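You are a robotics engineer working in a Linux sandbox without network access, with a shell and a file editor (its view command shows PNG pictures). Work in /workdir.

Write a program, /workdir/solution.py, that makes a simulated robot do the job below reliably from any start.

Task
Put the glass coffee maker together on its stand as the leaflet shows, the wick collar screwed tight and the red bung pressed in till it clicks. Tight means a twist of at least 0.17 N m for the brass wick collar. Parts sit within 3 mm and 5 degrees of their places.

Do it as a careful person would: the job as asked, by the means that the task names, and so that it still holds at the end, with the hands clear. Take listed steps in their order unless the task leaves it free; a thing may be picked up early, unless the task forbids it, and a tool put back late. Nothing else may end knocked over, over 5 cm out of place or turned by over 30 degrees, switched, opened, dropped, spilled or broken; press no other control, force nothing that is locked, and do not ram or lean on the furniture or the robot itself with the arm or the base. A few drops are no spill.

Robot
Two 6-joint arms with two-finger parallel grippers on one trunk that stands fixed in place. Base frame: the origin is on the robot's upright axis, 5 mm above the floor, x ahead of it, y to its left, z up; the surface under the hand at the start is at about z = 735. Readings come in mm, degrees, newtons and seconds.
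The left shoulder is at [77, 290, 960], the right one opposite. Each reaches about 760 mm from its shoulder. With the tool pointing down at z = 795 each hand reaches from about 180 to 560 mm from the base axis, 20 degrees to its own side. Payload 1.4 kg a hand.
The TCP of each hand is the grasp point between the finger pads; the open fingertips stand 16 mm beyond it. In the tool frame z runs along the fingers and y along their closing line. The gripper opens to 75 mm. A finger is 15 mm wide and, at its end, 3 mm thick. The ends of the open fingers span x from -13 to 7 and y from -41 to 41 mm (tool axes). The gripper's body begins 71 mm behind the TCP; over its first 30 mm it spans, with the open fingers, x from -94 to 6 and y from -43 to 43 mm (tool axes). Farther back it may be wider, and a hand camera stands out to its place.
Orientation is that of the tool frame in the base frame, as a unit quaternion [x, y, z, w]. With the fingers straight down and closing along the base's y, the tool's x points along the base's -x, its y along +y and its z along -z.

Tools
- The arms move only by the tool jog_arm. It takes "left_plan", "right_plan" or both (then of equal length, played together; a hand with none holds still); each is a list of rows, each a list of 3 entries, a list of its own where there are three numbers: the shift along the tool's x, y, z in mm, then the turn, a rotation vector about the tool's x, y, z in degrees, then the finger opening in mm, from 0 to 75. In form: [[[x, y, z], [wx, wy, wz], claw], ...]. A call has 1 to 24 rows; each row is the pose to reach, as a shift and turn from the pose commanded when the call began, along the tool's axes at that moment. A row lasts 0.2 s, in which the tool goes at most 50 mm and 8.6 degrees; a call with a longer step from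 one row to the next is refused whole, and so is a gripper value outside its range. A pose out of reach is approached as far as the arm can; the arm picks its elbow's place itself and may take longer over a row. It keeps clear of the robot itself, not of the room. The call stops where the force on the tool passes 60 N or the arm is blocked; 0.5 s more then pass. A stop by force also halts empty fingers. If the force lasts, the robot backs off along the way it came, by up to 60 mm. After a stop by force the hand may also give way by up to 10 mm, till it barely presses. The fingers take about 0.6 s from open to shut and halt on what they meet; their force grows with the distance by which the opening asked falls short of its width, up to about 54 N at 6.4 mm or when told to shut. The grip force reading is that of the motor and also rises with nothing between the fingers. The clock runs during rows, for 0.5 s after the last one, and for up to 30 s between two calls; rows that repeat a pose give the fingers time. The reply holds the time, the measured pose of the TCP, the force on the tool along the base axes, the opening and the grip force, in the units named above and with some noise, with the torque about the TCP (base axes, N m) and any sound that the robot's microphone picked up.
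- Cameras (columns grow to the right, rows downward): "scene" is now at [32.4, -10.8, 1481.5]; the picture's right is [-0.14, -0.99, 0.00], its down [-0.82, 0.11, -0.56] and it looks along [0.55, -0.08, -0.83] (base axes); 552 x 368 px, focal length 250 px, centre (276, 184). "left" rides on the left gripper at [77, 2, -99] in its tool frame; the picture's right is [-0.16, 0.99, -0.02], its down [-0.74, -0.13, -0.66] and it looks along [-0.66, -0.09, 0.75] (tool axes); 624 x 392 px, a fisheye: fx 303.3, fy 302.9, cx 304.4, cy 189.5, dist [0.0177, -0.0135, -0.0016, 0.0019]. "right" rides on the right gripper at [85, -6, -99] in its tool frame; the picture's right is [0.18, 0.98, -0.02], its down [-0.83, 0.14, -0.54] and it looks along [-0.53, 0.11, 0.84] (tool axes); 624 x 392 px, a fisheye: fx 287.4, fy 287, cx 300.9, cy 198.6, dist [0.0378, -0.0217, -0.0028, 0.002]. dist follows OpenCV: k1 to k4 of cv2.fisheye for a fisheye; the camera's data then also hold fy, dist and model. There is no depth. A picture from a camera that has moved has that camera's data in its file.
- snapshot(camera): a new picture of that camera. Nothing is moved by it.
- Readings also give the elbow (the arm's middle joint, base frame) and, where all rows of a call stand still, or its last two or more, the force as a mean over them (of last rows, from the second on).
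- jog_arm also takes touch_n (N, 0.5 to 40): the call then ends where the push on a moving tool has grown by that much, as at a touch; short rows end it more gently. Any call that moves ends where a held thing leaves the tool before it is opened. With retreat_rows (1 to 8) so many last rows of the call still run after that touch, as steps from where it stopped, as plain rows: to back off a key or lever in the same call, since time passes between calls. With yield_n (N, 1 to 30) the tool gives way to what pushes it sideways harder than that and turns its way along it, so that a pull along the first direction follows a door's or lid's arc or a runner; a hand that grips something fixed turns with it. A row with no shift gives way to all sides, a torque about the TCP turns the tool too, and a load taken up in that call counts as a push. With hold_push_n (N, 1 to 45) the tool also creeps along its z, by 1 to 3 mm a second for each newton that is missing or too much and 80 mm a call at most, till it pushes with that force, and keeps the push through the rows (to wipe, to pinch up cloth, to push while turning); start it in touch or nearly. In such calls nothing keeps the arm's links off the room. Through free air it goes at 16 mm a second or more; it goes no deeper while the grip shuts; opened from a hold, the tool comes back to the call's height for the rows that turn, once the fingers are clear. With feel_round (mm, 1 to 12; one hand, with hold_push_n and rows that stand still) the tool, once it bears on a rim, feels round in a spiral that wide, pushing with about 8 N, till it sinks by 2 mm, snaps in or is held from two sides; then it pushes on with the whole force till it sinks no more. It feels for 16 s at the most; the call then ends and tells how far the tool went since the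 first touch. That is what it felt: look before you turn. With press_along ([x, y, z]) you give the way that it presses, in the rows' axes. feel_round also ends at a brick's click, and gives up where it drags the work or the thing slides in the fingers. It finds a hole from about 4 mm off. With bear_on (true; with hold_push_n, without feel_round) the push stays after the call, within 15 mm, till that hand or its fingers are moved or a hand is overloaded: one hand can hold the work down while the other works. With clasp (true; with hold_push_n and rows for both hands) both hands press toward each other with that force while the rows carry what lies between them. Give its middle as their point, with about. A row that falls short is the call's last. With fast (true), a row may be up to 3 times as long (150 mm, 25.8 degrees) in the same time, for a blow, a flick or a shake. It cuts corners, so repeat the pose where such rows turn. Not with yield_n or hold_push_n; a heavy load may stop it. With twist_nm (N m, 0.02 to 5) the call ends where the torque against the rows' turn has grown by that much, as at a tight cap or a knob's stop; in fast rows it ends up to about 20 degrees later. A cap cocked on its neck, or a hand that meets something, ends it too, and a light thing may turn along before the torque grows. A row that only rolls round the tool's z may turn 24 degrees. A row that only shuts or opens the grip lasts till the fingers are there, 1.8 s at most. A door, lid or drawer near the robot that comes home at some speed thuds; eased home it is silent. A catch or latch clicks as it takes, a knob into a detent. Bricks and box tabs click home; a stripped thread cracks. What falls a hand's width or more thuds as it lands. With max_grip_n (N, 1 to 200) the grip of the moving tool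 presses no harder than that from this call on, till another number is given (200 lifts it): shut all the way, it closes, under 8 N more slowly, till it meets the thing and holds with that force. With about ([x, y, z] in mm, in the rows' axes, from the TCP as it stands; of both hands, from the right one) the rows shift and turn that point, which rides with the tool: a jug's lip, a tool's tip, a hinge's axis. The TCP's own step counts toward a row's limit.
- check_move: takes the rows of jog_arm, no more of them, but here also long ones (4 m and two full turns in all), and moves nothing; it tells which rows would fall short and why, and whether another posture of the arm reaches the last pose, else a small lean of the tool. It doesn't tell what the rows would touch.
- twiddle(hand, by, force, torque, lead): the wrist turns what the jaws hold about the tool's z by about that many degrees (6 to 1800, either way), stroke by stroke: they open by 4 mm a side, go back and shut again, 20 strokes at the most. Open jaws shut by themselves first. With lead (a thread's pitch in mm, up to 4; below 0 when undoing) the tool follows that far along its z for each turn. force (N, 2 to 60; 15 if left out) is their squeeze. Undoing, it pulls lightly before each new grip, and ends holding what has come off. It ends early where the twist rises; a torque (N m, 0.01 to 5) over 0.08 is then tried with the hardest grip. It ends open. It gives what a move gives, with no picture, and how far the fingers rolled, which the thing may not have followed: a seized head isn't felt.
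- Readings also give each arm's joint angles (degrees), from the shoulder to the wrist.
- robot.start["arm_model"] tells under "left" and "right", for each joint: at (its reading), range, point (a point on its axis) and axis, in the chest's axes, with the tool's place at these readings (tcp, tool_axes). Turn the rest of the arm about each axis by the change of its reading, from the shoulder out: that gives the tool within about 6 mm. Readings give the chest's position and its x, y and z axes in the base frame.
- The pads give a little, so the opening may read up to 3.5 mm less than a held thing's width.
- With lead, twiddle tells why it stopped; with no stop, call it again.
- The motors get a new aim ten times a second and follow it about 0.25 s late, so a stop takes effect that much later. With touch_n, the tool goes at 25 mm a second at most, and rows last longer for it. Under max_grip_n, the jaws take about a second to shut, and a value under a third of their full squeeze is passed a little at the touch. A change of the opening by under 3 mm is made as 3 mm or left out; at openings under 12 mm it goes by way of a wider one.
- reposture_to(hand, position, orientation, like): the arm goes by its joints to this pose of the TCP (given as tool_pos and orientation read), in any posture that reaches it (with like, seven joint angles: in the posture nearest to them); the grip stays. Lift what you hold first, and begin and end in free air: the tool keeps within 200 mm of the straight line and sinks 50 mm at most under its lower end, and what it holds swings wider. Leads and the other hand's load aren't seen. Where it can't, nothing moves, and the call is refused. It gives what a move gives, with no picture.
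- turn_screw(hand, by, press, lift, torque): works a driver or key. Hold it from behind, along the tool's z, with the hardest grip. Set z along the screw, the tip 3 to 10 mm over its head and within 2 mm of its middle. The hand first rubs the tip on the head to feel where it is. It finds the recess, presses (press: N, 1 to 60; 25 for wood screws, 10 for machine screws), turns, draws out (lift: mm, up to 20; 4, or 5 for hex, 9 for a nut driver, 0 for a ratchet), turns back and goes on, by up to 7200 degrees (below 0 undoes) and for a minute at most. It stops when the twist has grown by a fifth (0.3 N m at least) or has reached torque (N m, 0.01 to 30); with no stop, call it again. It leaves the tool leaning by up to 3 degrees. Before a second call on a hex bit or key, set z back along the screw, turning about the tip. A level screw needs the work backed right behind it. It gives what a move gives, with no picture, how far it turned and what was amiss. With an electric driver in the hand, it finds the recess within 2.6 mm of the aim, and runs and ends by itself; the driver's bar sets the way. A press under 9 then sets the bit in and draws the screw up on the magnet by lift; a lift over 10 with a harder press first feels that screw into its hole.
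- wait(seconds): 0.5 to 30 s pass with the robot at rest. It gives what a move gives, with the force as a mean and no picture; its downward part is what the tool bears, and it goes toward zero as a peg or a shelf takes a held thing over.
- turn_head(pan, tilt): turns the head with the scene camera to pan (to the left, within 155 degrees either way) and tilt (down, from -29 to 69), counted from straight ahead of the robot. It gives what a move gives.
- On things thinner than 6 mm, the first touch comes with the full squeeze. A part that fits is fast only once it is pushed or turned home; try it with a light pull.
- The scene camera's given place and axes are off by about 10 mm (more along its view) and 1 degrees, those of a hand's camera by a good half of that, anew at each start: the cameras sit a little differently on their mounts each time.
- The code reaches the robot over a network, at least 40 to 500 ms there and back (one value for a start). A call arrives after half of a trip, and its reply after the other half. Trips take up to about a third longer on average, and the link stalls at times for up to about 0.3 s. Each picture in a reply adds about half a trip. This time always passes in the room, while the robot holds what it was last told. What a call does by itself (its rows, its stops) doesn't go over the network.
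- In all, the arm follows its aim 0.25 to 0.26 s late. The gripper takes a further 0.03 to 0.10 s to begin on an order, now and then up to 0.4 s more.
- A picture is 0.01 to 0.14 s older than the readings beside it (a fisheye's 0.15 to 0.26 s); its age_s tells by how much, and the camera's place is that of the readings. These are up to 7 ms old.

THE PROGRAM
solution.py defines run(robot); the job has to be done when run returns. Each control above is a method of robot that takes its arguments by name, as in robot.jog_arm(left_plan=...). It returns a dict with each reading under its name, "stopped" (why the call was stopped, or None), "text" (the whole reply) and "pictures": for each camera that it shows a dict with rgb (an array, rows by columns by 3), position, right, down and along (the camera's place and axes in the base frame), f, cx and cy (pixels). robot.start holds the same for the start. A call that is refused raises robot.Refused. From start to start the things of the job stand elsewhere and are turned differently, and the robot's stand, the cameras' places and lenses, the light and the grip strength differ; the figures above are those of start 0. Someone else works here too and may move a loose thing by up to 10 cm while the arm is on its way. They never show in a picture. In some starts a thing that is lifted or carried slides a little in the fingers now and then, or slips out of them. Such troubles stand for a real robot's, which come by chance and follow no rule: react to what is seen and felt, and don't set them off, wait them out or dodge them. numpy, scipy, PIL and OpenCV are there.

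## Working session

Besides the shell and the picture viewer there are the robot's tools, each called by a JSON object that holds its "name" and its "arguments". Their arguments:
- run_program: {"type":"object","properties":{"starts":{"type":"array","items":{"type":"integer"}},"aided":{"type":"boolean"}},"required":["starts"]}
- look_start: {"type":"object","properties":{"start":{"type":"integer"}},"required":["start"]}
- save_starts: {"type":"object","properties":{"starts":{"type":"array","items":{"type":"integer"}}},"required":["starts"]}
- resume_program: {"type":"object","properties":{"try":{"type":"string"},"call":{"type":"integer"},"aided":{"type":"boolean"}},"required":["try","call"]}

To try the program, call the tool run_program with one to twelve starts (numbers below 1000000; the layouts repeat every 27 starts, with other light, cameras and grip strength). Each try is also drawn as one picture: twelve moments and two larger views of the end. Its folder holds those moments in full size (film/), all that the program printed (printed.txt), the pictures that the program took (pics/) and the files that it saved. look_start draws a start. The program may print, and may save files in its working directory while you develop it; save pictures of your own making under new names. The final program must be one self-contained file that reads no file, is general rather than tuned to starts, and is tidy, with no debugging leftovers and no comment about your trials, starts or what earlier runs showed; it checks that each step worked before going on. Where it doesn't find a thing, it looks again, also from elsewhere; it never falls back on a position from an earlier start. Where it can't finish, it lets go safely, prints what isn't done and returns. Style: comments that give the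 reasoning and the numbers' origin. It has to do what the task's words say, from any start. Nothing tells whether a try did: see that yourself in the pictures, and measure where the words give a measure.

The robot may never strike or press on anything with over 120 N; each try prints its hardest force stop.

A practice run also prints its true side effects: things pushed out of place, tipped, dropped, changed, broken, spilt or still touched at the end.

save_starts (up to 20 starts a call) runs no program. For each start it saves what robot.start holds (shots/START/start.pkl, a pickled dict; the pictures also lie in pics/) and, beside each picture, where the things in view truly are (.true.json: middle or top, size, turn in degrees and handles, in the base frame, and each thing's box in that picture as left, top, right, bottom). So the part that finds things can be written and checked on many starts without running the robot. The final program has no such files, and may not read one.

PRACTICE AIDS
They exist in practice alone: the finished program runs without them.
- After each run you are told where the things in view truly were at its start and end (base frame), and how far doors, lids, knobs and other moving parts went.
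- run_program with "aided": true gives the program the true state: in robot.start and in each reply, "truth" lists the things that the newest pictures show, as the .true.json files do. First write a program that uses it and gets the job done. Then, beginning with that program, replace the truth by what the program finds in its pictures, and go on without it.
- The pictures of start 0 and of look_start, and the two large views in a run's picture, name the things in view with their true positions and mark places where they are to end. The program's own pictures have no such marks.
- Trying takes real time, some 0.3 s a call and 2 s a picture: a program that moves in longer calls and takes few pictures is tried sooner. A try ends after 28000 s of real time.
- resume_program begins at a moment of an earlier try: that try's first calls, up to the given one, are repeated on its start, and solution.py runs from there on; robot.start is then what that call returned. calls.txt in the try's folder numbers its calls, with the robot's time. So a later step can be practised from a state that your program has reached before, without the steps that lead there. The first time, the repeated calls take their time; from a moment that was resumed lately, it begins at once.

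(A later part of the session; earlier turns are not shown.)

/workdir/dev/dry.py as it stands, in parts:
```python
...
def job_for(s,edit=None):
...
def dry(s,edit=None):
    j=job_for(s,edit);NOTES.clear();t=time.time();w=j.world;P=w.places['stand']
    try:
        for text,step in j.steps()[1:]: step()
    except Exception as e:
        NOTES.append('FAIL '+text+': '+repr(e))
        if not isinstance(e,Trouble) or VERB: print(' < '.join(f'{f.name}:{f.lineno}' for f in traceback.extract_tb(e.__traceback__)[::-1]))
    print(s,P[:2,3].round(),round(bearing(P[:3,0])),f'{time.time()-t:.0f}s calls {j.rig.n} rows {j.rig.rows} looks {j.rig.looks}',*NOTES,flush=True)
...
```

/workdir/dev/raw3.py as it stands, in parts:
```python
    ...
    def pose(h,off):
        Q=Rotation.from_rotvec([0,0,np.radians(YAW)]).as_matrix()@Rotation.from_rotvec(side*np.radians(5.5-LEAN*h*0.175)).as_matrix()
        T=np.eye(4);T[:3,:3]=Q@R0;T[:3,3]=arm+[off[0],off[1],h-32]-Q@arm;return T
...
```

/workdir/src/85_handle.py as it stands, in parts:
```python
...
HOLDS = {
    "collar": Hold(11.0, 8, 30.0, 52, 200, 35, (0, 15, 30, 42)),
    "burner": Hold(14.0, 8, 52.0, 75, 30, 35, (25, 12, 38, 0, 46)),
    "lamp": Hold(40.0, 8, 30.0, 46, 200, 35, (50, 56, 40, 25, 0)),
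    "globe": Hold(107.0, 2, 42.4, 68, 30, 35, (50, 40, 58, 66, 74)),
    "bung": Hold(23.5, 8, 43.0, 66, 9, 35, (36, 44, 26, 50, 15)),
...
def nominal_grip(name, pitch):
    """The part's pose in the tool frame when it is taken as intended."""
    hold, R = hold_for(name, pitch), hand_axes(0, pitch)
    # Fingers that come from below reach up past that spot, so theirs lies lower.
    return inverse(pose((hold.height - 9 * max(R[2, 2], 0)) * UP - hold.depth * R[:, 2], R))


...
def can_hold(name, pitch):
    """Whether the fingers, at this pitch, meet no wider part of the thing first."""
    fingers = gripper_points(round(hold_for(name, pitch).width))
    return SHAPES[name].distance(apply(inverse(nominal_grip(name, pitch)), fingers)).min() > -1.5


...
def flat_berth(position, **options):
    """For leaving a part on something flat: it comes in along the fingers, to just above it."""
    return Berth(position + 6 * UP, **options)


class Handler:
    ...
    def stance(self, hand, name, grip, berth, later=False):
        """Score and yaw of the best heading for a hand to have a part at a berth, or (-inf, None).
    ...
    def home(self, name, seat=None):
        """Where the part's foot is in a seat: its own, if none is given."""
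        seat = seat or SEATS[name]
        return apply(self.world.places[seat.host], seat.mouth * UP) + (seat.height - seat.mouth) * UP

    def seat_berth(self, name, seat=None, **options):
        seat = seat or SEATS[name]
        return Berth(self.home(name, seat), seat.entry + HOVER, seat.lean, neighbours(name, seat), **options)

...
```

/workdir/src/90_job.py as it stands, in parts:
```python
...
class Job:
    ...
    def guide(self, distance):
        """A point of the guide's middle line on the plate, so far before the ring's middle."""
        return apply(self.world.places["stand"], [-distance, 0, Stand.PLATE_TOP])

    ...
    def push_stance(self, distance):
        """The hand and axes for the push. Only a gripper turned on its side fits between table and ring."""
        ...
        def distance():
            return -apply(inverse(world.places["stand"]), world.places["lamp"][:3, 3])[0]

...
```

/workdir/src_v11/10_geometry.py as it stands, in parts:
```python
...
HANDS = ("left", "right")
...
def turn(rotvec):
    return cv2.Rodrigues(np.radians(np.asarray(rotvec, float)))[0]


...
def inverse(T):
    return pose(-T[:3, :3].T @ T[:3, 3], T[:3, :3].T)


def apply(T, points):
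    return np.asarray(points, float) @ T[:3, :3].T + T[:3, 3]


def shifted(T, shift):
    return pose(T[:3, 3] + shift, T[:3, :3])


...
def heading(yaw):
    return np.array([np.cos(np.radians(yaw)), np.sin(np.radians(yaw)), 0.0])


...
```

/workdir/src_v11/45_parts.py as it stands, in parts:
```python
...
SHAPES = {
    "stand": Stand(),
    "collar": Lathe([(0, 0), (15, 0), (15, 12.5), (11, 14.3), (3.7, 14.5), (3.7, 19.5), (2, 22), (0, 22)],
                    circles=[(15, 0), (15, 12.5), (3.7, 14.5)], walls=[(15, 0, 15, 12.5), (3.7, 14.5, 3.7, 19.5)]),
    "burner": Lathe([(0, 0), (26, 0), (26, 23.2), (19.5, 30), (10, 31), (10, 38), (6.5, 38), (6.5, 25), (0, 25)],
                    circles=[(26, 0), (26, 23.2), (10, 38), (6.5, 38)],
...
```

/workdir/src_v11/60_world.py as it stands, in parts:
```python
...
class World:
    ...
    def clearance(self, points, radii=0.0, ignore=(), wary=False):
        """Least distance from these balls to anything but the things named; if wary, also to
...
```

```bash
cd /workdir && cat src/80_sight.py
```

```text
# ------------------------------------------------------------------ looking

# The left hand's poses (x, y, z, yaw, pitch; mirrored for the right) from which the table is first
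# seen. They stay above everything, and vary every joint so that its offset shows.
SURVEY = [(300, 470, 1030, -35, 20), (250, 330, 1030, -5, 5), (400, 380, 1030, -35, 20), (380, 300, 1090, -30, 60),
          (330, 230, 1120, -10, 30), (500, 200, 1040, -25, 35), (520, 50, 1070, 10, 55), (400, 100, 1030, 15, 20),
          (330, 0, 1040, -65, 20), (270, 130, 1030, -20, 10), (260, 220, 1030, 25, 12)]
REST = (250, 450, 1020, -10, 25)                 # out of the other arm's way, off the table
LOADED_REST = (400, 400, 1040, 0)                # the same for a hand whose pitch is set by its load
TABLE_HEIGHTS = np.arange(708, 765, 3)           # 735, give or take the robot's stand and the calibration
CLEAR_SIGHT = unit([-0.33, 0.0, 0.94])    # the middle of what a hand's camera sees past its fingertips (tool axes)
BENT_ELBOW = 48.0                         # a straighter arm's camera may be 15 mm from where it is reckoned
HAND_ROOM = 110.0                         # the gripper's body and its camera reach this far from the fingertips
GOOD_SHARE, ENOUGH_EDGES = 0.33, 25       # a part in place shows half of its edges or more, a bare table a tenth
SURE_SHARE = 0.45                         # the best of many wrong guesses comes to about 0.3


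def is_good(fit):
    return fit.share >= GOOD_SHARE and fit.count >= ENOUGH_EDGES


def merit(fit):
    return fit.share * min(fit.count, 100)


def preferred(fits):
    """The first of some fits, unless a later one, which strays farther from what was expected, is clearly better."""
    return max(fits, key=lambda fit: (fit.share + 0.05 * (fit is fits[0])) * (fit.count >= ENOUGH_EDGES))


def hand_pose(hand, x, y, z, yaw, pitch):
    return pose([x, y * SIDE[hand], z], hand_axes(yaw * SIDE[hand], pitch))


def middle(name, T):
    return apply(T, [0, 0, SHAPES[name].height / 2])


def nearest_views(views, point, count):
    seeing = [view for view in views if view.sees(point[None])[0]]
    return sorted(seeing, key=lambda view: np.linalg.norm(view.T[:3, 3] - point))[:count]


class Sight:
    """Finding the parts, and measuring them with the hands' cameras."""

    def __init__(self, rig):
        self.rig, self.world = rig, rig.world
        self.random = np.random.default_rng(0)    # so that a look that is repeated is from a little elsewhere
        self.toured = False

    def sighting(self, view, name, frame=BASE):
        held = [(SHAPES[part], view.hands[hand] @ grip) for hand, (part, grip) in view.loads.items() if part != name]
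        through = ["funnel"] if name == "rod" else []    # the rod shows well through the glass
        return view, frame, self.world.obstacles([name] + through) + held

    def fit(self, name, start, spread, views):
        return fit_shape(SHAPES[name], start, spread, [self.sighting(view, name) for view in views], middle(name, BASE))

    def rest(self, hand):
        """Bring a hand out of the way; what it holds stays upright."""
        rig = self.rig
        place = (*LOADED_REST, np.clip(grip_pitch(rig.loads[hand][1]), 0, 90)) if hand in rig.loads else REST
        target = hand_pose(hand, *place)
        if apart(rig.tool(hand), target)[0] > 30:
            rig.travel(hand, rig.solve(hand, target))

    def step_back(self):
        for hand in HANDS:
            self.rest(hand)

    def visit(self, hand, joints):
        """The view from a posture, in a list that is empty if the arm cannot get there."""
        if joints is None or self.rig.clearance(hand, joints) < 10:
            return []
        try:
            self.rig.travel(hand, joints)
        except Dropped:
            raise
        except Trouble:
            return []
        return [self.rig.look(hand)]

    # ---- the first look

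    def tour(self):
        """Views from all the survey's poses, one arm after the other."""
        views, places = [], SURVEY + self.toured * self.random.normal(size=np.shape(SURVEY)) * [15, 15, 4, 6, 5]
        self.toured = True
        self.step_back()
        for hand in (hand for hand in HANDS if hand not in self.rig.loads):
            for place in places:
                views += self.visit(hand, self.rig.solve(hand, hand_pose(hand, *place), slack=0))
            self.rest(hand)
        return views

    def survey(self):
        rig = self.rig
        for hand in HANDS:
            start = rig.tool(hand)[:3, 3]
            rig.move(hand, pose([*start[:2], max(start[2], 1020)], hand_axes(0, 20)), pace=25)
        views = self.tour()
        try:
            self.find_parts(views, self.calibrate(views))
        except Trouble:
            self.world.places = {}    # none of it can be trusted
            raise

    def calibrate(self, views):
        """Returns the points of the room that were seen."""
        models = self.rig.models
        mounts = {hand: fit_mount(models[hand], [view for view in views if view.name == hand]) for hand in HANDS}
        for hand in HANDS:
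            models[hand].error[CAMERA] = mounts[hand][0]
        for view in views:
            view.place()
            view.mask_gripper()
        points, sightings = adjust_bundle(models, views, mounts)
        if min(sightings.values()) < 150 or min(mount[2] for mount in mounts.values()) < 0.6:
            raise Trouble("the cameras could not be calibrated")
        return points

    def find_parts(self, views, points):
        world, maps = self.world, EdgeMaps(views, *TABLE_AREA)
        # A part also answers to another's circles, but less well than that one does itself.
        found, names = {}, [name for name in MARKS if name != "lamp"]
        peaks = [(*peak, name) for name in names for peak in maps.peaks(name, TABLE_HEIGHTS, 4)]
        for score, place, name in sorted(peaks, key=lambda peak: -peak[0]):
            vacant = all(np.linalg.norm(place - other) > 40 for other in found.values())
            if score > 0.25 and name not in found and vacant:
                found[name] = place
        if not {"stand", "funnel"} <= set(found):
            raise Trouble("cannot find the stand and the rack")
        found["funnel"][2] += RACK_FOOT["funnel"]
        world.places = {name: pose(place) for name, place in found.items()}

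        def best_of(name, starts, spread):
            fits = [self.fit(name, T, spread, nearest_views(views, middle(name, T), 5)) for T in starts]
            world.places[name] = max(fits, key=merit).T

        def refine(rise):
            for name, T in list(world.places.items()):
                spread = [2, 2, rise, 0, 0, 2 * (name == "stand")]
                fit = self.fit(name, T, spread, nearest_views(views, middle(name, T), 10))
                world.places[name] = fit.T
                if not is_good(fit):
                    del world.places[name]
                    if name in ("stand", *RACK_POSTS):
                        raise Trouble(f"cannot find the {name}")

        best_of("stand", [spun(world.places["stand"], yaw) for yaw in range(0, 360, 15)], [1, 1, 1.5, 0, 0, 6])
        round_funnel = [pose(found["funnel"] + RACK_SPAN * heading(yaw)) for yaw in range(0, 360, 10)]
        best_of("rod", round_funnel, [6, 6, 2, 0, 0, 0])
        refine(3)
        points = apply(self.level(), points)
        for view in views:
            view.place()
        refine(0.3)
        self.map_room(views, points)
        for name in sorted(set(names) - set(world.places)):    # it may lie on another face
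            fit = self.find_fallen(name, views)
            if not is_good(fit):
                raise Trouble(f"cannot find the {name}")
            world.places[name] = fit.T
        world.loose = set(names) - set(RACK_POSTS)

    def map_room(self, views, points):
        """Note the rack, the table's free top and what else stands there."""
        world = self.world
        feet = {post: np.r_[world.places[name][:2, 3], world.table] for name, post in RACK_POSTS.items()}
        world.places.update({post: pose(foot) for post, foot in feet.items()})
        world.fixtures = [(RACK_BOARD, pose(sum(feet.values()) / 2))]
        # What lies between the parts is sure to be the table, and tells its colour.
        among = Delaunay([T[:2, 3] for T in world.places.values()]).find_simplex(PLOTS[..., :2]) >= 0
        covered = cover(views, world.table, among, world.obstacles()) > 0.4
        world.top = ~ndimage.binary_dilation(ndimage.binary_opening(covered, np.ones((3, 3))), iterations=2)
        # What else stands on the table shows as features in company; a lone one is a false match.
        points = points[(points[:, 2] > world.table + 60) & (np.abs(points[:, :2]).max(1) < 950)]
        points = points[[min(world.clearance(point), *(self.rig.arm_gap(hand, point, 40) for hand in HANDS)) > 25
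                         for point in points[:, None]]]
        points = points[cKDTree(points).query(points, 4)[0][:, 3] < 50]
        world.clutter = cKDTree(points) if len(points) else None

    def level(self):
        """The features leave a common tilt of both arms open; the parts' feet, on a level table, settle it."""
        world = self.world
        feet = np.array([T[:3, 3] - RACK_FOOT.get(name, 0) * UP for name, T in world.places.items()])
        centre = feet.mean(0)
        slope = np.linalg.lstsq(feet[:, :2] - centre[:2], feet[:, 2] - centre[2], rcond=None)[0]
        R = turn(np.degrees([-slope[1], slope[0], 0]))
        change = pose(centre - R @ centre, R)
        for model in self.rig.models.values():
            footing = change @ model.footing()
            shift = apply(footing, model.points[0]) - model.points[0]
            model.error[FOOTING] = np.r_[shift, turn_of(footing[:3, :3])[:2]]
        world.table = centre[2]
        for name, T in world.places.items():
            world.places[name] = pose([*T[:2, 3], world.table + RACK_FOOT.get(name, 0)], T[:3, :3])
        return change

    # ---- keeping track

    def viewpoints(self, hand, points, count, pitches, distances, through):
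        """Postures in which the hand's camera sees the points, and from sides that together tell their depth."""
        rig, model, centre = self.rig, self.rig.models[hand], points[0]
        other, radial, found = OTHER[hand], bearing(centre - model.base), []
        for yaw, pitch in list(product(range(-75, 76, 15), pitches)) + self.random.uniform(-1, 1, 2) * [7, 4]:
            R = hand_axes(radial + yaw, pitch)
            for distance in distances:
                eye = centre - distance * R @ CLEAR_SIGHT
                joints = rig.solve(hand, pose(eye - R @ model.camera()[:3, 3], R), slack=5)
                if (joints is None or joints[2] < BENT_ELBOW
                        or rig.clearance(hand, joints, OPEN, wary=True) < MARGIN + 8):
                    continue
                lines = np.linspace(points, np.broadcast_to(eye, np.shape(points)), 30)[3:].reshape(-1, 3)
                if (rig.arm_gap(other, lines[len(lines) // 4:], 0.0) > 8
                        and self.world.clearance(lines, 0.0, ("table", *through)) > 8):
                    across = np.eye(3) - np.outer(R @ CLEAR_SIGHT, R @ CLEAR_SIGHT)
                    found.append((joints, (across + 0.02 * np.eye(3)) / distance ** 2))
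                    break

        def blur(chosen):
            return np.trace(np.linalg.inv(sum(found[n][1] for n in chosen)))

        chosen = list(min(combinations(range(len(found)), min(count, len(found), 2)), key=blur)) if found else []
        while len(chosen) < min(count, len(found)):
            chosen.append(min(set(range(len(found))) - set(chosen), key=lambda n: blur(chosen + [n])))
        return [found[n][0] for n in chosen]

    def watch(self, hand, points, count=2, pitches=(25, 40, 55, 68), distances=(190, 225, 265, 320), through=()):
        """Views of some points by a hand, aimed at the first of them if the hand is empty."""
        if hand in self.rig.loads:
            return [self.rig.look(hand)]
        if self.rig.opening[hand] != OPEN:
            self.rig.grip(hand, OPEN)
        views = []
        for stretch in (1.0, 1.0, 1.5):    # a posture that the robot refuses is not chosen again
            postures = self.viewpoints(hand, points, count, pitches, stretch * np.array(distances), through)
            postures.sort(key=lambda joints: np.abs(joints - self.rig.motors[hand])[:3].sum())
            views += [view for joints in postures for view in self.visit(hand, joints)]
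            if len(views) >= 2:
                break
        return views

    def refit(self, name, views):
        """Fit a part near where it is believed to be."""
        T = self.world.places[name]
        tilt = 3.0 if lean(T) > 5 else 0.0 if name in self.world.loose or name == "stand" else 1.0
        spread = [max(1.5, tilt), tilt, tilt, 1.0 * (name == "stand")]
        return preferred([self.fit(name, T, [aside, aside, *spread], views) for aside in (2.5, 6)])

    def confirm(self, name, views):
        """Whether the views show the part about where it is believed to be; if so its place is refined."""
        fit = self.refit(name, views)
        if is_good(fit):
            self.world.places[name] = fit.T
        return is_good(fit)

    def watcher(self, point):
        """The empty hand that is nearest to a point."""
        return min(HANDS, key=lambda hand: (hand in self.rig.loads, np.linalg.norm(point - self.rig.models[hand].base)))

    def check(self, name, hand=None):
        """Make sure of a part's place in new views. False if it had moved."""
        was = self.world.places[name]
        hand = hand or self.watcher(was[:3, 3])
        views = self.watch(hand, [middle(name, was)], through=(name, "funnel", "globe", "tube"))
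        if not self.confirm(name, views):
            askew = self.fit(name, was, [6, 6, 4, 8, 8, 0], views)
            if was[2, 3] > self.world.table + 8 and is_good(askew) and askew.share > SURE_SHARE:
                self.world.places[name] = askew.T
            else:
                self.search(name)
        return apart(was, self.world.places[name])[0] < 10

    def review(self, hand, point, but=None):
        """Before a hand goes down to a point, check what may have been moved into its way. False if anything had."""
        rig, world, posture, opening = self.rig, self.world, self.rig.motors[hand], self.rig.opening[hand]
        near = [name for name in sorted(world.loose - {but}) if point[2] - 60 < world.table + SHAPES[name].height
                and np.linalg.norm((world.places[name][:3, 3] - point)[:2]) < STRAY + SHAPES[name].radius + HAND_ROOM]
        views = [rig.look(hand), rig.look(OTHER[hand])] if near else []
        for name in near:
            # What is out of both cameras' sight is worth a look of its own only if it is tall enough to be upset.
            fit = self.refit(name, views)
            doubtful = not is_good(fit) and (fit.count >= ENOUGH_EDGES or SHAPES[name].height > 60)
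            if doubtful and not self.check(name, OTHER[hand]):
                return False
        self.rest(OTHER[hand])
        if rig.opening[hand] != opening:    # a search may have needed this hand's camera too
            rig.grip(hand, opening)
        if np.abs(rig.motors[hand] - posture).max() > 2:
            rig.travel(hand, posture)
        return True

    def refresh(self):
        """Step back and check everything that someone may have moved."""
        self.step_back()
        views = [self.rig.look(hand) for hand in HANDS]
        for name in sorted(self.world.loose | {"stand"} & set(self.world.places)):
            if not is_good(self.refit(name, views)):
                self.check(name)
                self.step_back()

    def search(self, name):
        """Look for a part that is no longer where it was: round that place first, then everywhere."""
        world, shape, was = self.world, SHAPES[name], self.world.places[name]
        last = np.r_[was[:2, 3], world.table]
        # Until it is found, all the room where it may be is kept clear of.
        world.fixtures.append((cylinder(STRAY + shape.radius, shape.height), pose(last)))
        try:
            for hand in HANDS:
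                self.rise(hand, world.table + shape.height + 60)
            self.rest(OTHER[self.watcher(last)])
            views = self.watch(self.watcher(last), [last + 140 * UP], 4, (5, 15, 25), (200, 260), tuple(world.places))
        finally:
            world.fixtures.pop()
        world.loose |= {name} - {"stand"}
        for area in ((last[:2] - 170, last[:2] + 170), TABLE_AREA):
            views += self.tour() if area is TABLE_AREA else []
            fit = self.pick_out(name, views, area)
            if fit.share < 0.6 and RESTS[name]:    # a part on its head has many of its edges where an upright one would
                fit = max(fit, self.find_fallen(name, views), key=merit)
            if is_good(fit) and fit.share > SURE_SHARE:
                break
        world.places[name] = was
        if not is_good(fit):
            raise Trouble(f"cannot find the {name} again")
        carried = {part for part in world.places
                   if name == "stand" and part not in world.loose and not world.in_rack(part)}
        for part in carried | {name}:
            world.places[part] = fit.T @ inverse(was) @ world.places[part]

    def pick_out(self, name, views, area):
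        """The best fit of a part that stands somewhere in an area of the table."""
        world, fits = self.world, [Fit(BASE, 0.0, 0)]
        yaws = bearing(world.places[name][:3, 0]) + (np.arange(-45, 46, 15) if name == "stand" else np.zeros(1))
        for score, place in EdgeMaps(views, *area).peaks(name, [world.table], 5) if views and name in MARKS else ():
            others = [other for other in world.loose - {name} if apart(world.places[other], pose(place))[0] < 25]
            if score > 0.2 and not others:
                near = nearest_views(views, middle(name, pose(place)), 6)
                spread = [2, 2, 1.5, 0, 0, 6 * (name == "stand")]
                fits += [self.fit(name, spun(pose(place), yaw), spread, near) for yaw in yaws]
        return max(fits, key=merit)

    def find_fallen(self, name, views):
        """The best fit of a part, in any way that it can lie, where something unknown covers the table."""
        world, fits = self.world, [Fit(BASE, 0.0, 0)]
        gaps = ndimage.label(~world.top)[0]
        area = world.top | (np.bincount(gaps.ravel())[gaps] < (100 / PLOT) ** 2)    # so small a gap may be the part
        covered = area & (cover(views, world.table, world.top, world.obstacles([name])) > 0.6)
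        patches, count = ndimage.label(ndimage.binary_opening(covered, np.ones((2, 2))))
        for patch in sorted((PLOTS[patches == n + 1] for n in range(count)), key=len)[:-4:-1]:
            spot = patch.mean(0) + world.table * UP
            if len(patch) > 12 and max(fits, key=merit).share < SURE_SHARE:
                world.places[name] = resting(name, spot, RESTS[name][0])
                near = self.watch(self.watcher(spot), [spot + 15 * UP], 3, (10, 25, 40, 55), through=(name,))
                near += nearest_views(views, spot, 4 - len(near))
                for tilt in RESTS[name]:
                    # The spread, in the part's own axes, is wide only along the table.
                    level, lies = 2 + 7 * np.abs(heading(tilt)), 0 < tilt < 180
                    spread = [level[0], 9, level[1], 7 * lies, 2 * lies, 0]
                    fits += [self.fit(name, resting(name, spot, tilt, yaw), spread, near)
                             for yaw in range(0, 360, 20 if lies else 360)]
                world.places[name] = max(fits, key=merit).T
                fits.append(self.refit(name, near))
        return max(fits, key=merit)

    def rise(self, hand, height):
        """Lift a hand that is lower than this, drawing it in as far as its reach asks."""
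        rig, T = self.rig, self.rig.tool(hand)
        back = unit((rig.models[hand].base - T[:3, 3]) * [1, 1, 0])
        targets = [shifted(T, (height - T[2, 3]) * UP + behind * back) for behind in (0, 30, 60, 100)]
        target = next((target for target in targets if rig.solve(hand, target, rig.motors[hand]) is not None), None)
        if T[2, 3] < height and target is not None:
            rig.move(hand, target, pace=15)

    def measure_grip(self, hand):
        """Measure the held part in the hand's own picture: it can slide along the pads and swivel between them."""
        (name, grip), view, pads = self.rig.loads[hand], self.rig.look(hand), np.array([0.0, 0.0, 5.0])

        def fit(start, spread=(4, 0.4, 4, 0.5, 7, 0)):
            sighting = self.sighting(view, name, view.hands[hand])
            return fit_shape(SHAPES[name], start, spread, [sighting], apply(inverse(start), pads))

        best = preferred([fit(grip, (1, 0.4, 1, 0.4, 1, 0)), fit(grip)])
        if best.share < SURE_SHARE + 0.05:    # it may have slid as far as its top
            slid = [shifted(grip, -slide * view.hands[hand][2, :3])
                    for slide in np.arange(0, SHAPES[name].height - apply(inverse(grip), pads)[2] + 8, 8)]
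            starts = [moved(T, [0, 0, 0, 0, swivel, 0], apply(inverse(T), pads))
                      for T in slid for swivel in (-14, 0, 14)]
            best = preferred([best, *(other for other in map(fit, starts) if other.share > SURE_SHARE)])
        if is_good(best):
            self.rig.loads[hand] = name, best.T

    def relate(self, name, start, spread, seat, views, pivot):
        """Fit a part in views that also show the mouth of its seat, which they are first lined up on.

        What is wrong with a camera's pose moves both parts alike in its picture, and drops out.
        """
        mouth, place, anchored = Upper(SHAPES[seat.host], seat.mouth), self.world.places[seat.host], []
        for view in views:
            sighting, ray = [self.sighting(view, seat.host)], unit(apply(place, mouth.height / 2 * UP) - view.T[:3, 3])
            # The wide search counts only across the view, since one picture says little of depth.
            shift = (fit_shape(mouth, place, [6, 6, 6, 0, 0, 0], sighting).T - place)[:3, 3]
            starts = place, shifted(place, shift - shift @ ray * ray)
            anchor = preferred([fit_shape(mouth, T, [3, 3, 3, 0, 0, 0], sighting) for T in starts])
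            if is_good(anchor):
                anchored.append((anchor.share * anchor.count, self.sighting(view, name, anchor.T @ inverse(place))))
        anchored.sort(key=lambda entry: entry[0])
        # A mere sliver of the mouth would line up anywhere along itself.
        sightings = [sighting for edges, sighting in anchored if edges > anchored[-1][0] / 6]
        fit = fit_shape(SHAPES[name], start, spread, sightings, pivot)
        if fit.share < SURE_SHARE:    # the view that shows least of the mouth may be lined up wrongly
            fit = preferred([fit, fit_shape(SHAPES[name], start, spread, sightings[1:], pivot)])
        return fit
```

```bash
cd /workdir && cat dev/lib.py; echo ----; cat dev/dry5.py | head -60; echo ----; ls runs/051_start100; ls runs/*/state_step1.pkl | wc -l; cat dev/todo.txt | head -30
```

```text
import glob,pickle,sys,time,os
import numpy as np
np.set_printoptions(precision=2,suppress=True,linewidth=200)
for _f in sorted(glob.glob('/workdir/src/*.py')): exec(compile(open(_f).read(),_f,'exec'))
----
exec(open('/workdir/dev/dry.py').read().split("if __name__")[0])
_cl=Rig.clearance;LAST=[None]
def cl(s,*a,**k): LAST[0]=k.get('wary');return _cl(s,*a,**k)
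Rig.clearance=cl
_r2=Rig.route
def r2(s,h,goal):
    d=apart(s.tool(h),s.models[h].true_chain(goal)[0])[0];w=_r2(s,h,goal)
    if d>40 and not LAST[0]: NOTES.append('BOLD:'+(s.loads[h][0] if h in s.loads else '-')+'%.0f'%d)
    return w
Rig.route=r2
note(Handler,'put',lambda s,o,h,p:'room%.0f'%min(np.linalg.norm((T[:3,3]-p[0])[:2])+1000*(n in('stand',) or np.linalg.norm((T[:3,3]-p[0])[:2])<5) for n,T in s.world.places.items())+'/st%.0f'%SHAPES['stand'].distance(apply(inverse(s.world.places['stand']),[p[0]]))[0])
for s in sys.argv[1:]:
    j=job_for(int(s));NOTES.clear()
    for text,step in j.steps()[1:]: step()
    print(s,*[n for n in NOTES if n[:4] in('BOLD','room')],flush=True)
----
calls.txt
dbg.txt
film
film.png
keep.pkl
pics
printed.txt
solution.py
state_step0.pkl
state_step1.pkl
state_step2.pkl
state_step3.pkl
state_step4.pkl
state_step5.pkl
state_step6.pkl
state_step7.pkl
state_step8.pkl
state_step9.pkl
94
```

```bash
cd /workdir && sed -n 1,142p src/10_geometry.py
```

```text
from collections import namedtuple
from functools import lru_cache
from itertools import combinations, product

import cv2
import numpy as np
from scipy import ndimage, sparse
from scipy.sparse.csgraph import connected_components
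from scipy.spatial import Delaunay, cKDTree
from scipy.spatial.transform import Rotation

HANDS = ("left", "right")
SIDE = {"left": 1.0, "right": -1.0}
OTHER = {"left": "right", "right": "left"}
UP = np.array([0.0, 0.0, 1.0])
BASE = np.eye(4)


# ------------------------------------------------------------------ geometry
# Millimetres and degrees throughout; a pose is a 4 x 4 matrix.

def unit(v):
    v = np.asarray(v, float)
    return v / np.maximum(np.linalg.norm(v, axis=-1, keepdims=True), 1e-12)


def skew(v):
    """Cross-product matrices of one vector or of many."""
    return np.cross(np.eye(3), np.asarray(v, float)[..., None, :])


def turn(rotvec):
    return cv2.Rodrigues(np.radians(np.asarray(rotvec, float)))[0]


def turn_of(matrix):
    return Rotation.from_matrix(matrix).as_rotvec(degrees=True)


def nearest_turn(matrix):
    """The rotation that a matrix of rounded figures stands for."""
    return Rotation.from_matrix(matrix).as_matrix()


def pose(position=(0, 0, 0), axes=np.eye(3)):
    T = np.eye(4)
    T[:3, :3], T[:3, 3] = axes, position
    return T


def inverse(T):
    return pose(-T[:3, :3].T @ T[:3, 3], T[:3, :3].T)


def apply(T, points):
    return np.asarray(points, float) @ T[:3, :3].T + T[:3, 3]


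def shifted(T, shift):
    return pose(T[:3, 3] + shift, T[:3, :3])


def between(A, B, t):
    """The pose at the share t of the straight way from A to B."""
    return pose(A[:3, 3] + t * (B[:3, 3] - A[:3, 3]), A[:3, :3] @ turn(t * turn_of(A[:3, :3].T @ B[:3, :3])))


def apart(A, B):
    """Distance and angle between two poses."""
    return float(np.linalg.norm(B[:3, 3] - A[:3, 3])), float(np.linalg.norm(turn_of(A[:3, :3].T @ B[:3, :3])))


def spun(T, angle):
    """T after a turn about its own z axis."""
    return T @ pose(axes=turn([0, 0, angle]))


def heading(yaw):
    return np.array([np.cos(np.radians(yaw)), np.sin(np.radians(yaw)), 0.0])


def bearing(v):
    return float(np.degrees(np.arctan2(v[1], v[0])))


def wrap(angle):
    return (angle + 180.0) % 360.0 - 180.0


def lean(T):
    """Angle between a part's axis and the vertical."""
    return float(np.degrees(np.arccos(np.clip(T[2, 2], -1, 1))))


def hand_axes(yaw, pitch):
    """Tool axes with a level closing line: pitch 0 points the fingers down, 90 ahead along yaw."""
    return turn([0, 0, yaw]) @ turn([0, -pitch, 0]) @ np.diag([-1.0, 1.0, -1.0])


def hand_yaw(T):
    return bearing(np.cross(T[:3, 1], UP))


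def grip_pitch(grip):
    """The pitch at which the hand has a part upright, from the part's pose in the tool frame."""
    return float(np.degrees(np.arctan2(-grip[0, 2], -grip[2, 2])))


class Lens:
    """The pinhole or fisheye model that comes with a picture."""

    def __init__(self, picture):
        self.f = np.array([picture["f"], picture.get("fy", picture["f"])])
        self.c = np.array([picture["cx"], picture["cy"]])
        self.k = np.array(picture["dist"]) if "dist" in picture else None

    def _stretch(self, angle):
        a = angle * angle
        return 1 + a * (self.k[0] + a * (self.k[1] + a * (self.k[2] + a * self.k[3])))

    def project(self, q):
        if self.k is None:
            return q[..., :2] / np.maximum(q[..., 2:], 1e-3) * self.f + self.c
        r = np.maximum(np.hypot(q[..., 0], q[..., 1]), 1e-9)
        angle = np.minimum(np.arctan2(r, q[..., 2]), 1.5)
        return q[..., :2] * (angle * self._stretch(angle) / r)[..., None] * self.f + self.c

    def jacobian(self, q):
        return np.stack([self.project(q + e) - self.project(q - e) for e in 0.05 * np.eye(3)], -1) / 0.1

    def rays(self, pixels):
        m = (np.asarray(pixels, float) - self.c) / self.f
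        if self.k is None:
            return unit(np.concatenate([m, np.ones_like(m[..., :1])], -1))
        angle = r = np.maximum(np.linalg.norm(m, axis=-1), 1e-9)
        for _ in range(6):
            angle = r / self._stretch(angle)
        return np.concatenate([m * (np.sin(angle) / r)[..., None], np.cos(angle)[..., None]], -1)


def camera_pose(picture):
    return pose(picture["position"], nearest_turn(np.array([picture["right"], picture["down"], picture["along"]]).T))
```

```bash
cd /workdir && cat dev/dry.py; echo; cat dev/dryall.sh; head -40 dev/dry4.py; head -30 dev/dry3.py
```

```text
exec(open('/workdir/dev/vw.py').read())
import traceback
STIFFNESS=STIFFNESS*1e9;FRICTION=FRICTION*0;TREMOR=TREMOR*0;BACKLASH=BACKLASH*0
class Stub:
    def __init__(s,r,h): s.hands={h:r.tool(h) for h in HANDS};s.loads={};s.name=h;s.T=r.tool(h)
def fit_shape(shape,start,*a,**k): return Fit(start,0.8,100)
Sight.sighting=lambda s,v,n,f=BASE:(v,f,[])
VERB=os.environ.get('V')
def job_for(s,edit=None):
    top=None
    if s<14: st=pickle.load(open(glob.glob(f'runs/01[45]_start{s}')[0]+'/survey.pkl','rb'))[0];E,places,table,clutter=pickle.load(open(f'dev/w{s}.pkl','rb'))
    else:
        d=pickle.load(open(sorted(glob.glob(f'runs/*_start{s}/state_step0.pkl'))[-1],'rb'));st,E,table,clutter,top=d['start'],d['err'],d['table'],d['clutter'],d.get('top');places={k:v for k,v in d['places'].items() if k not in('tube','socket')}
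    j=Job(type('R0',(),dict(start=st)));r=j.rig;w=j.world;r.reply=dict(r.reply);r.n=0;r.looks=0;r.rows=0
    for h in HANDS: r.models[h].error[:]=E[h];r.motors[h]=r.aim[h]=r.solve(h,hand_pose(h,*REST))
    w.table=table;w.places={k:v.copy() for k,v in places.items()};w.loose=set(places)-{'funnel','rod'};w.clutter=None if clutter is None else cKDTree(getattr(clutter,'data',clutter))
    w.top=PLOTS[...,0]>255 if top is None or top.shape!=PLOTS.shape[:2] else top
    feet={p:np.r_[w.places[name][:2,3],w.table] for name,p in RACK_POSTS.items()};w.places.update({p:pose(f) for p,f in feet.items()})
    w.fixtures=[(RACK_BOARD,pose(sum(feet.values())/2))]
    if edit: edit(w)
    def jog(h,aims,**o):
        r.n+=1;r.rows+=len(aims);r.motors[h]=r.aim[h]=aims[-1];r.reply[h+'_wrist_torque']=[0,0,1];return True
    def grip(h,o,**k):
        r.opening[h]=float(o);wd=o
        if o==0:
            tip=apply(r.tool(h),[0,0,6]);near=[n for n,T in w.places.items() if n in HOLDS and np.linalg.norm(apply(T,hold_for(n,grip_pitch(spun(inverse(r.tool(h))@T,0))).height*UP)-tip)<12]
            wd=hold_for(near[0],grip_pitch(inverse(r.tool(h))@w.places[near[0]])).width if near else 52 if OTHER[h] in r.loads else 0
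        r.reply[h+'_width']=wd;r.n+=1;return wd
    def look(h): r.looks+=1;return Stub(r,h)
    r.jog,r.grip,r.look,r.call=jog,grip,look,lambda *a,**k:r.reply;r.heard='snap'
    return j
NOTES=[]
def note(cls,n,f):
    g=getattr(cls,n)
    def k(s,*a,**kw):
        out=g(s,*a,**kw);t=f(s,out,*a,**kw)
        if t: NOTES.append(t)
        return out
    setattr(cls,n,k)
note(Handler,'pick',lambda s,o,n,p:f'{n}:{p.hand[0]}{p.pitch:.0f}({p.score:.0f})')
note(Handler,'put',lambda s,o,h,p:f'put{p[0][0]:.0f},{p[0][1]:.0f}'+(f'/{p.tilt:.0f}' if p.tilt else ''))
note(Job,'push_stance',lambda s,o,d:f'push:{o[0][0]}')
note(Sight,'watch',lambda s,o,h,p,count=2,*a,**k:f'w{len(o)}' if len(o)<count else '')
note(Handler,'release',lambda s,o,h:(f'drop{(s.world.places["rod"][2,3]-s.home("rod")[2]):.0f}' if 'rod' in s.world.places and s.world.places['rod'][2,3]>s.world.table+100 and 'lid' in s.world.loose else ''))
_ex=Rig.explore
def ex(*a):
    t=time.time();w=_ex(*a);NOTES.append(f'RRT{w and len(w)}/{time.time()-t:.1f}s');return w
Rig.explore=staticmethod(ex)
_route=Rig.route
def route(s,h,goal):
    w=_route(s,h,goal)
    if w is None and VERB:
        M=s.models[h]
        for q in (s.motors[h],goal): T=M.true_chain(q)[0];print('  noway',h,q.round(),T[:3,3].round(),'room %.1f'%s.clearance(h,q),s.width(h),list(s.loads.values())[0][0] if s.loads else '')
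        print('  ',{k:v[:2,3].round().tolist() for k,v in s.world.places.items()},s.tool(OTHER[h])[:3,3].round())
    return w
Rig.route=route
def dry(s,edit=None):
    j=job_for(s,edit);NOTES.clear();t=time.time();w=j.world;P=w.places['stand']
    try:
        for text,step in j.steps()[1:]: step()
    except Exception as e:
        NOTES.append('FAIL '+text+': '+repr(e))
        if not isinstance(e,Trouble) or VERB: print(' < '.join(f'{f.name}:{f.lineno}' for f in traceback.extract_tb(e.__traceback__)[::-1]))
    print(s,P[:2,3].round(),round(bearing(P[:3,0])),f'{time.time()-t:.0f}s calls {j.rig.n} rows {j.rig.rows} looks {j.rig.looks}',*NOTES,flush=True)
if __name__=='__main__':
    for s in sys.argv[1:]: dry(int(s))

cd /workdir; V=1 OMP_NUM_THREADS=1 python3 dev/dry.py 0 1 2 3 4 5 6 > v/d1.txt & V=1 OMP_NUM_THREADS=1 python3 dev/dry.py 7 8 9 10 11 12 13 > v/d2.txt; wait; cat v/d1.txt v/d2.txt
exec(open('/workdir/dev/dry.py').read().split("if __name__")[0])
def paths(s):
    j=job_for(s);NOTES.clear();r=j.rig;w=j.world;P=[];jog=r.jog;t=time.time()
    def jg(h,aims,**o):
        if h in r.loads:
            n,g=r.loads[h];pts=np.array([(r.models[h].true_chain(a)[0]@g)[:3,3] for a in [r.motors[h],*aims]]);le=[lean(r.models[h].true_chain(a)[0]@g) for a in aims]
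            P.append((n,pts,max(le)))
        return jog(h,aims,**o)
    r.jog=jg;places=dict(w.places)
    try:
        for text,step in j.steps()[1:]: step()
    except Exception as e:
        NOTES.append('FAIL '+text+': '+repr(e))
        if not isinstance(e,Trouble): traceback.print_exc()
    top=ndimage.binary_fill_holes(w.top);inl=PLOT*(ndimage.distance_transform_edt(np.pad(top,1))[1:-1,1:-1]-ndimage.distance_transform_edt(~top))
    def inland(p): return ndimage.map_coordinates(inl,((p[:,:2]-TABLE_AREA[0])/PLOT).T,order=1,mode='nearest')
    out=[];tot={}
    for n in ('burner','collar','lamp','globe','bung','funnel','rod','lid'):
        Q=[p for m,p,_ in P if m==n]
        if not Q: continue
        d=np.concatenate([np.diff(p,axis=0) for p in Q]);p=np.concatenate([p[1:] for p in Q]);L=np.linalg.norm(d,axis=1);hgt=p[:,2]-w.table
        tot[n]=(L.sum(),L@hgt/L.sum(),hgt.max(),inland(p).min(),max(l for m,_,l in P if m==n))
        out.append('%s L%.0f h%.0f/%.0f in%.0f t%.0f|'%(n[:3],*tot[n]))
    print(s,'%.0fs'%(time.time()-t),*out,*[x for x in NOTES if 'FAIL' in x or 'RRT' in x or 'put' in x],flush=True)
    sc=0.55;px=lambda p:np.stack([(500-p[...,1])*sc,(720-p[...,0])*sc],-1).round().astype(int)
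    im=np.zeros((int(560*sc),int(1000*sc),3),np.uint8);yy,xx=np.mgrid[:im.shape[0],:im.shape[1]]
    im[:]=np.where(inland(np.stack([720-yy.ravel()/sc,500-xx.ravel()/sc],1)).reshape(yy.shape)>0,70,20)[...,None]
    for n,T in places.items():
        for q in px(apply(T,SHAPES[n].edges(np.array([0,0,3000.]),3.)[0])): cv2.circle(im,tuple(map(int,q)),0,(200,200,200),-1)
    for n,p,_ in P:
        for a,b in zip(p[:-1],p[1:]):
            c=cv2.applyColorMap(np.uint8([[np.clip((b[2]-w.table)/300*255,0,255)]]),cv2.COLORMAP_JET)[0,0][::-1];cv2.line(im,tuple(map(int,px(a))),tuple(map(int,px(b))),tuple(map(int,c)),2 if n=='lamp' else 1)
    pickle.dump((lab(im,s),tot),open(f'v/path{s}.pkl','wb'))
if __name__=='__main__':
    if sys.argv[1]=='show':
        D=[pickle.load(open(f'v/path{s}.pkl','rb')) for s in sys.argv[2:]];grid([d[0] for d in D[:12]],3)
        for n in ('burner','collar','lamp','globe','bung','funnel','rod','lid'):
            a=np.array([d[1][n] for d in D if n in d[1]])
            if len(a): print(n,len(a),'L %.0f meanh %.0f maxh %.0f/%.0f inland min %.0f  n<50: %d lean %.0f'%(a[:,0].mean(),a[:,1].mean(),a[:,2].mean(),a[:,2].max(),a[:,3].min(),(a[:,3]<50).sum(),a[:,4].max()))
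    else:
exec(open('/workdir/dev/dry.py').read().split("if __name__")[0])
ORDER=['lamp','globe','bung','funnel','rod','lid']
def case(name,seed):
    g=np.random.default_rng(seed);j=job_for(seed%14);w=j.world;H=j.handler;NOTES.clear();t=time.time()
    if name in ORDER:
        for n in ('collar','burner'): del w.places[n];w.loose.discard(n)
        for n in ORDER[:ORDER.index(name)]: w.places[n]=pose(H.home(n));w.loose-={n,'stand'}
    tilt=g.choice([x for x in RESTS[name] if x])
    while True:
        T=resting(name,np.array([g.uniform(300,570),g.uniform(-330,330),w.table]),tilt,g.uniform(0,360))
        if w.clearance(apply(T,SHAPES[name].surface),ignore=('table',name))>0: break
    w.places[name]=T;w.loose.add(name)
    try:
        if name in('lamp','burner'): j.workplace(name)
        elif name=='collar': H.fetch(name,flat_berth(H.free_spots(name,np.array([380,200,0]))[0]))
        else: H.fetch(name,H.seat_berth(name))
    except Exception as e:
        NOTES.append('FAIL '+repr(e))
        if not isinstance(e,Trouble): traceback.print_exc()
    print(name,seed,middle(name,T)[:2].round(),tilt,round(bearing(T[:3,2])),'gap %.0f'%w.clearance(apply(T,SHAPES[name].surface),ignore=('table',name)),f'{time.time()-t:.0f}s',*NOTES,flush=True)
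if __name__=='__main__':
    for s in range(int(sys.argv[2]),int(sys.argv[3])): case(sys.argv[1],s)
```

```bash
cd /workdir && ls runs/*/state_step0.pkl | sed 's/.*start\([0-9]*\).*/\1/' | sort -n | uniq | tr '\n' ' '; cat > dev/dry6.py <<'EOF'
exec(open('/workdir/dev/dry.py').read().split("if __name__")[0])
class Skip(Exception): pass
def mover(name,d):
    def edit(w):
        T=shifted(w.places[name],d)
        if name=='stand':
            for n,P in w.places.items():
                if n!='stand' and SHAPES['stand'].distance(apply(inverse(T),apply(P,SHAPES[n].surface))).min()<8: raise Skip
        else:
            if w.clearance(apply(T,SHAPES[name].surface),ignore=('table',name))<8: raise Skip
        w.places[name]=T
    return edit
if __name__=='__main__':
    name=sys.argv[1]
    for a in sys.argv[2:]:
        s,ang,r=map(int,a.split(','))
        try: print(a,end=' ');dry(s,mover(name,r*heading(ang)))
        except Skip: print('skip',flush=True)
EOF
time OMP_NUM_THREADS=1 python3 dev/dry6.py stand 40,160,78 40,0,0
```

```text
0 1 2 3 4 5 6 7 8 9 10 11 12 13 14 15 16 17 18 22 27 28 29 30 31 32 33 34 35 36 37 38 39 40 41 42 43 44 45 46 47 48 49 50 58 61 63 68 81 82 83 84 85 86 87 88 89 90 91 92 93 94 95 96 100 101 102 103 104 40,160,78 skip
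40,0,0 The wick collar holds a twist of 1.00 N m.
The bung has clicked.
40 [480.  96.] -7 36s calls 237 rows 1954 looks 104 collar:l0(32) put360,-20 lamp:l50(25) push:l globe:l50(34) bung:l36(34) funnel:r70(34) rod:r50(32) drop15 lid:l44(31)
real	0m36.895s
user	0m36.681s
sys	0m0.068s
```

```bash
cd /workdir && cat > dev/map1.py <<'EOF'
exec(open('/workdir/dev/dry.py').read().split("if __name__")[0])
yaw=float(sys.argv[1]);what=sys.argv[2]
j=job_for(40);w=j.world;H=j.handler;r=j.rig
def ok(name,berth,pitches):
    return ''.join(h[0] for h in HANDS if any(can_hold(name,p) and H.stance(h,name,nominal_grip(name,p),berth,later=True)[1] is not None for p in pitches)) or '-'
w.fixtures=[];w.clutter=None;w.loose=set()
print('yaw',yaw,what,'rows: ring x; columns y 200..-200')
for x in range(640,359,-20):
    row=[]
    for y in range(200,-201,-50):
        w.places={'stand':pose([x,y,w.table],turn([0,0,yaw]))};c=''
        if what=='lamp':
            c=ok('lamp',flat_berth(j.guide(52)),(50,56))
            try: c+='/'+j.push_stance(52)[0][0]
            except Trouble: c+='/-'
        else:
            for n in ('globe','bung','funnel','rod','lid'):
                o=ok(n,H.seat_berth(n),HOLDS[n].pitches);c+='b' if o=='lr' else o;w.places[n]=pose(H.home(n))
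        row.append('%-6s'%c)
    print(x,*row,flush=True)
EOF
(OMP_NUM_THREADS=1 python3 dev/map1.py -7 lamp > v/m1.txt & OMP_NUM_THREADS=1 python3 dev/map1.py -7 rest > v/m2.txt; wait); cat v/m1.txt v/m2.txt
```

```text
yaw -7.0 lamp rows: ring x; columns y 200..-200
640 l/l    l/l    lr/l   lr/l   lr/l   lr/l   lr/l   lr/l   r/r   
620 l/l    l/l    lr/l   lr/l   lr/l   lr/l   lr/l   lr/l   r/r   
600 l/l    lr/l   lr/l   lr/l   lr/l   lr/l   lr/l   lr/l   lr/r  
580 l/l    lr/l   lr/l   lr/l   lr/l   lr/l   lr/l   lr/l   lr/r  
560 lr/l   lr/l   lr/l   lr/l   lr/l   lr/l   lr/l   lr/l   lr/r  
540 lr/l   lr/l   lr/l   lr/l   lr/l   lr/l   lr/l   lr/l   lr/r  
520 lr/l   lr/l   lr/l   lr/l   lr/l   lr/l   lr/l   lr/l   lr/r  
500 lr/l   lr/l   lr/l   lr/l   lr/l   lr/l   lr/l   lr/l   lr/r  
480 lr/l   lr/l   lr/l   lr/l   lr/l   lr/l   lr/l   lr/l   lr/r  
460 lr/l   lr/l   lr/l   lr/l   lr/l   lr/l   lr/l   lr/l   lr/r  
440 lr/l   lr/l   lr/l   lr/l   lr/l   lr/l   lr/l   lr/l   lr/r  
420 l/l    -/l    l/r    l/r    r/r    lr/r   l/r    r/r    -/r   
400 -/l    -/l    -/r    -/r    -/r    -/r    -/r    -/r    -/r   
380 -/-    -/-    -/-    -/-    -/-    -/-    -/-    -/-    -/-   
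360 -/-    -/-    -/-    -/-    -/-    -/-    -/-    -/-    -/-   
yaw -7.0 rest rows: ring x; columns y 200..-200
640 lllll  blll-  blbl-  blbb-  b-bb-  brbb-  brbr-  brrr-  rrrrr 
620 lllll  bllll  blbbl  blbb-  bbbb-  brbb-  brbb-  brbrr  rrrrr 
600 bllll  blbll  blbbl  blbb-  bbbb-  brbb-  brbbr  brbrr  brrrr 
580 bllll  blbbl  blbbl  bbbbl  bbbb-  bbbbr  brbbr  brbbr  brrrr 
560 blbll  blbbl  blbbl  bbbbl  bbbbb  bbbbr  bbbbr  brbbr  brbrr 
540 blbbl  blbbl  bbbbl  bbbbl  bbbbb  bbbbb  bbbbr  brbbr  brbbr 
520 blbbl  blbbl  bbbbl  bbbbb  bbbbb  bbbbb  bbbbr  brbbr  brbbr 
500 blbbl  bbbbl  bbbbl  bbbbb  bbbbb  bbbbb  bbbbr  bbbbr  brbbr 
480 blbbl  bbbbl  bbbbb  bbbbb  bbbbb  bbbbb  bbbbb  bbbbr  brbbr 
460 bbbbl  bbbbl  bbbbb  bbbbb  bbbbb  bbbbb  bbbbb  bbbbr  bbbbr 
440 bbbbl  bbbbb  bbbbb  bbbbb  bbbbb  bbbbb  bbbbb  bbbbb  bbbbr 
420 bbbbl  bbbbb  bbbbb  bbbbb  bbbbb  bbbbb  bbbbb  bbbbb  bbbbr 
400 bbbbl  bbbbb  bbbbb  bbbbb  bbbbb  bbbbb  bbbbb  bbbbb  bbbbr 
380 bbbbb  bbbbb  bbbbb  bbbbb  bbbbb  bbbbb  bbbbb  bbbbb  bbbbb 
360 bbbbb  bbbbb  bbbbb  bbbbb  bbbbb  bbbbb  bbbbb  bbbbb  bbbbb 
```

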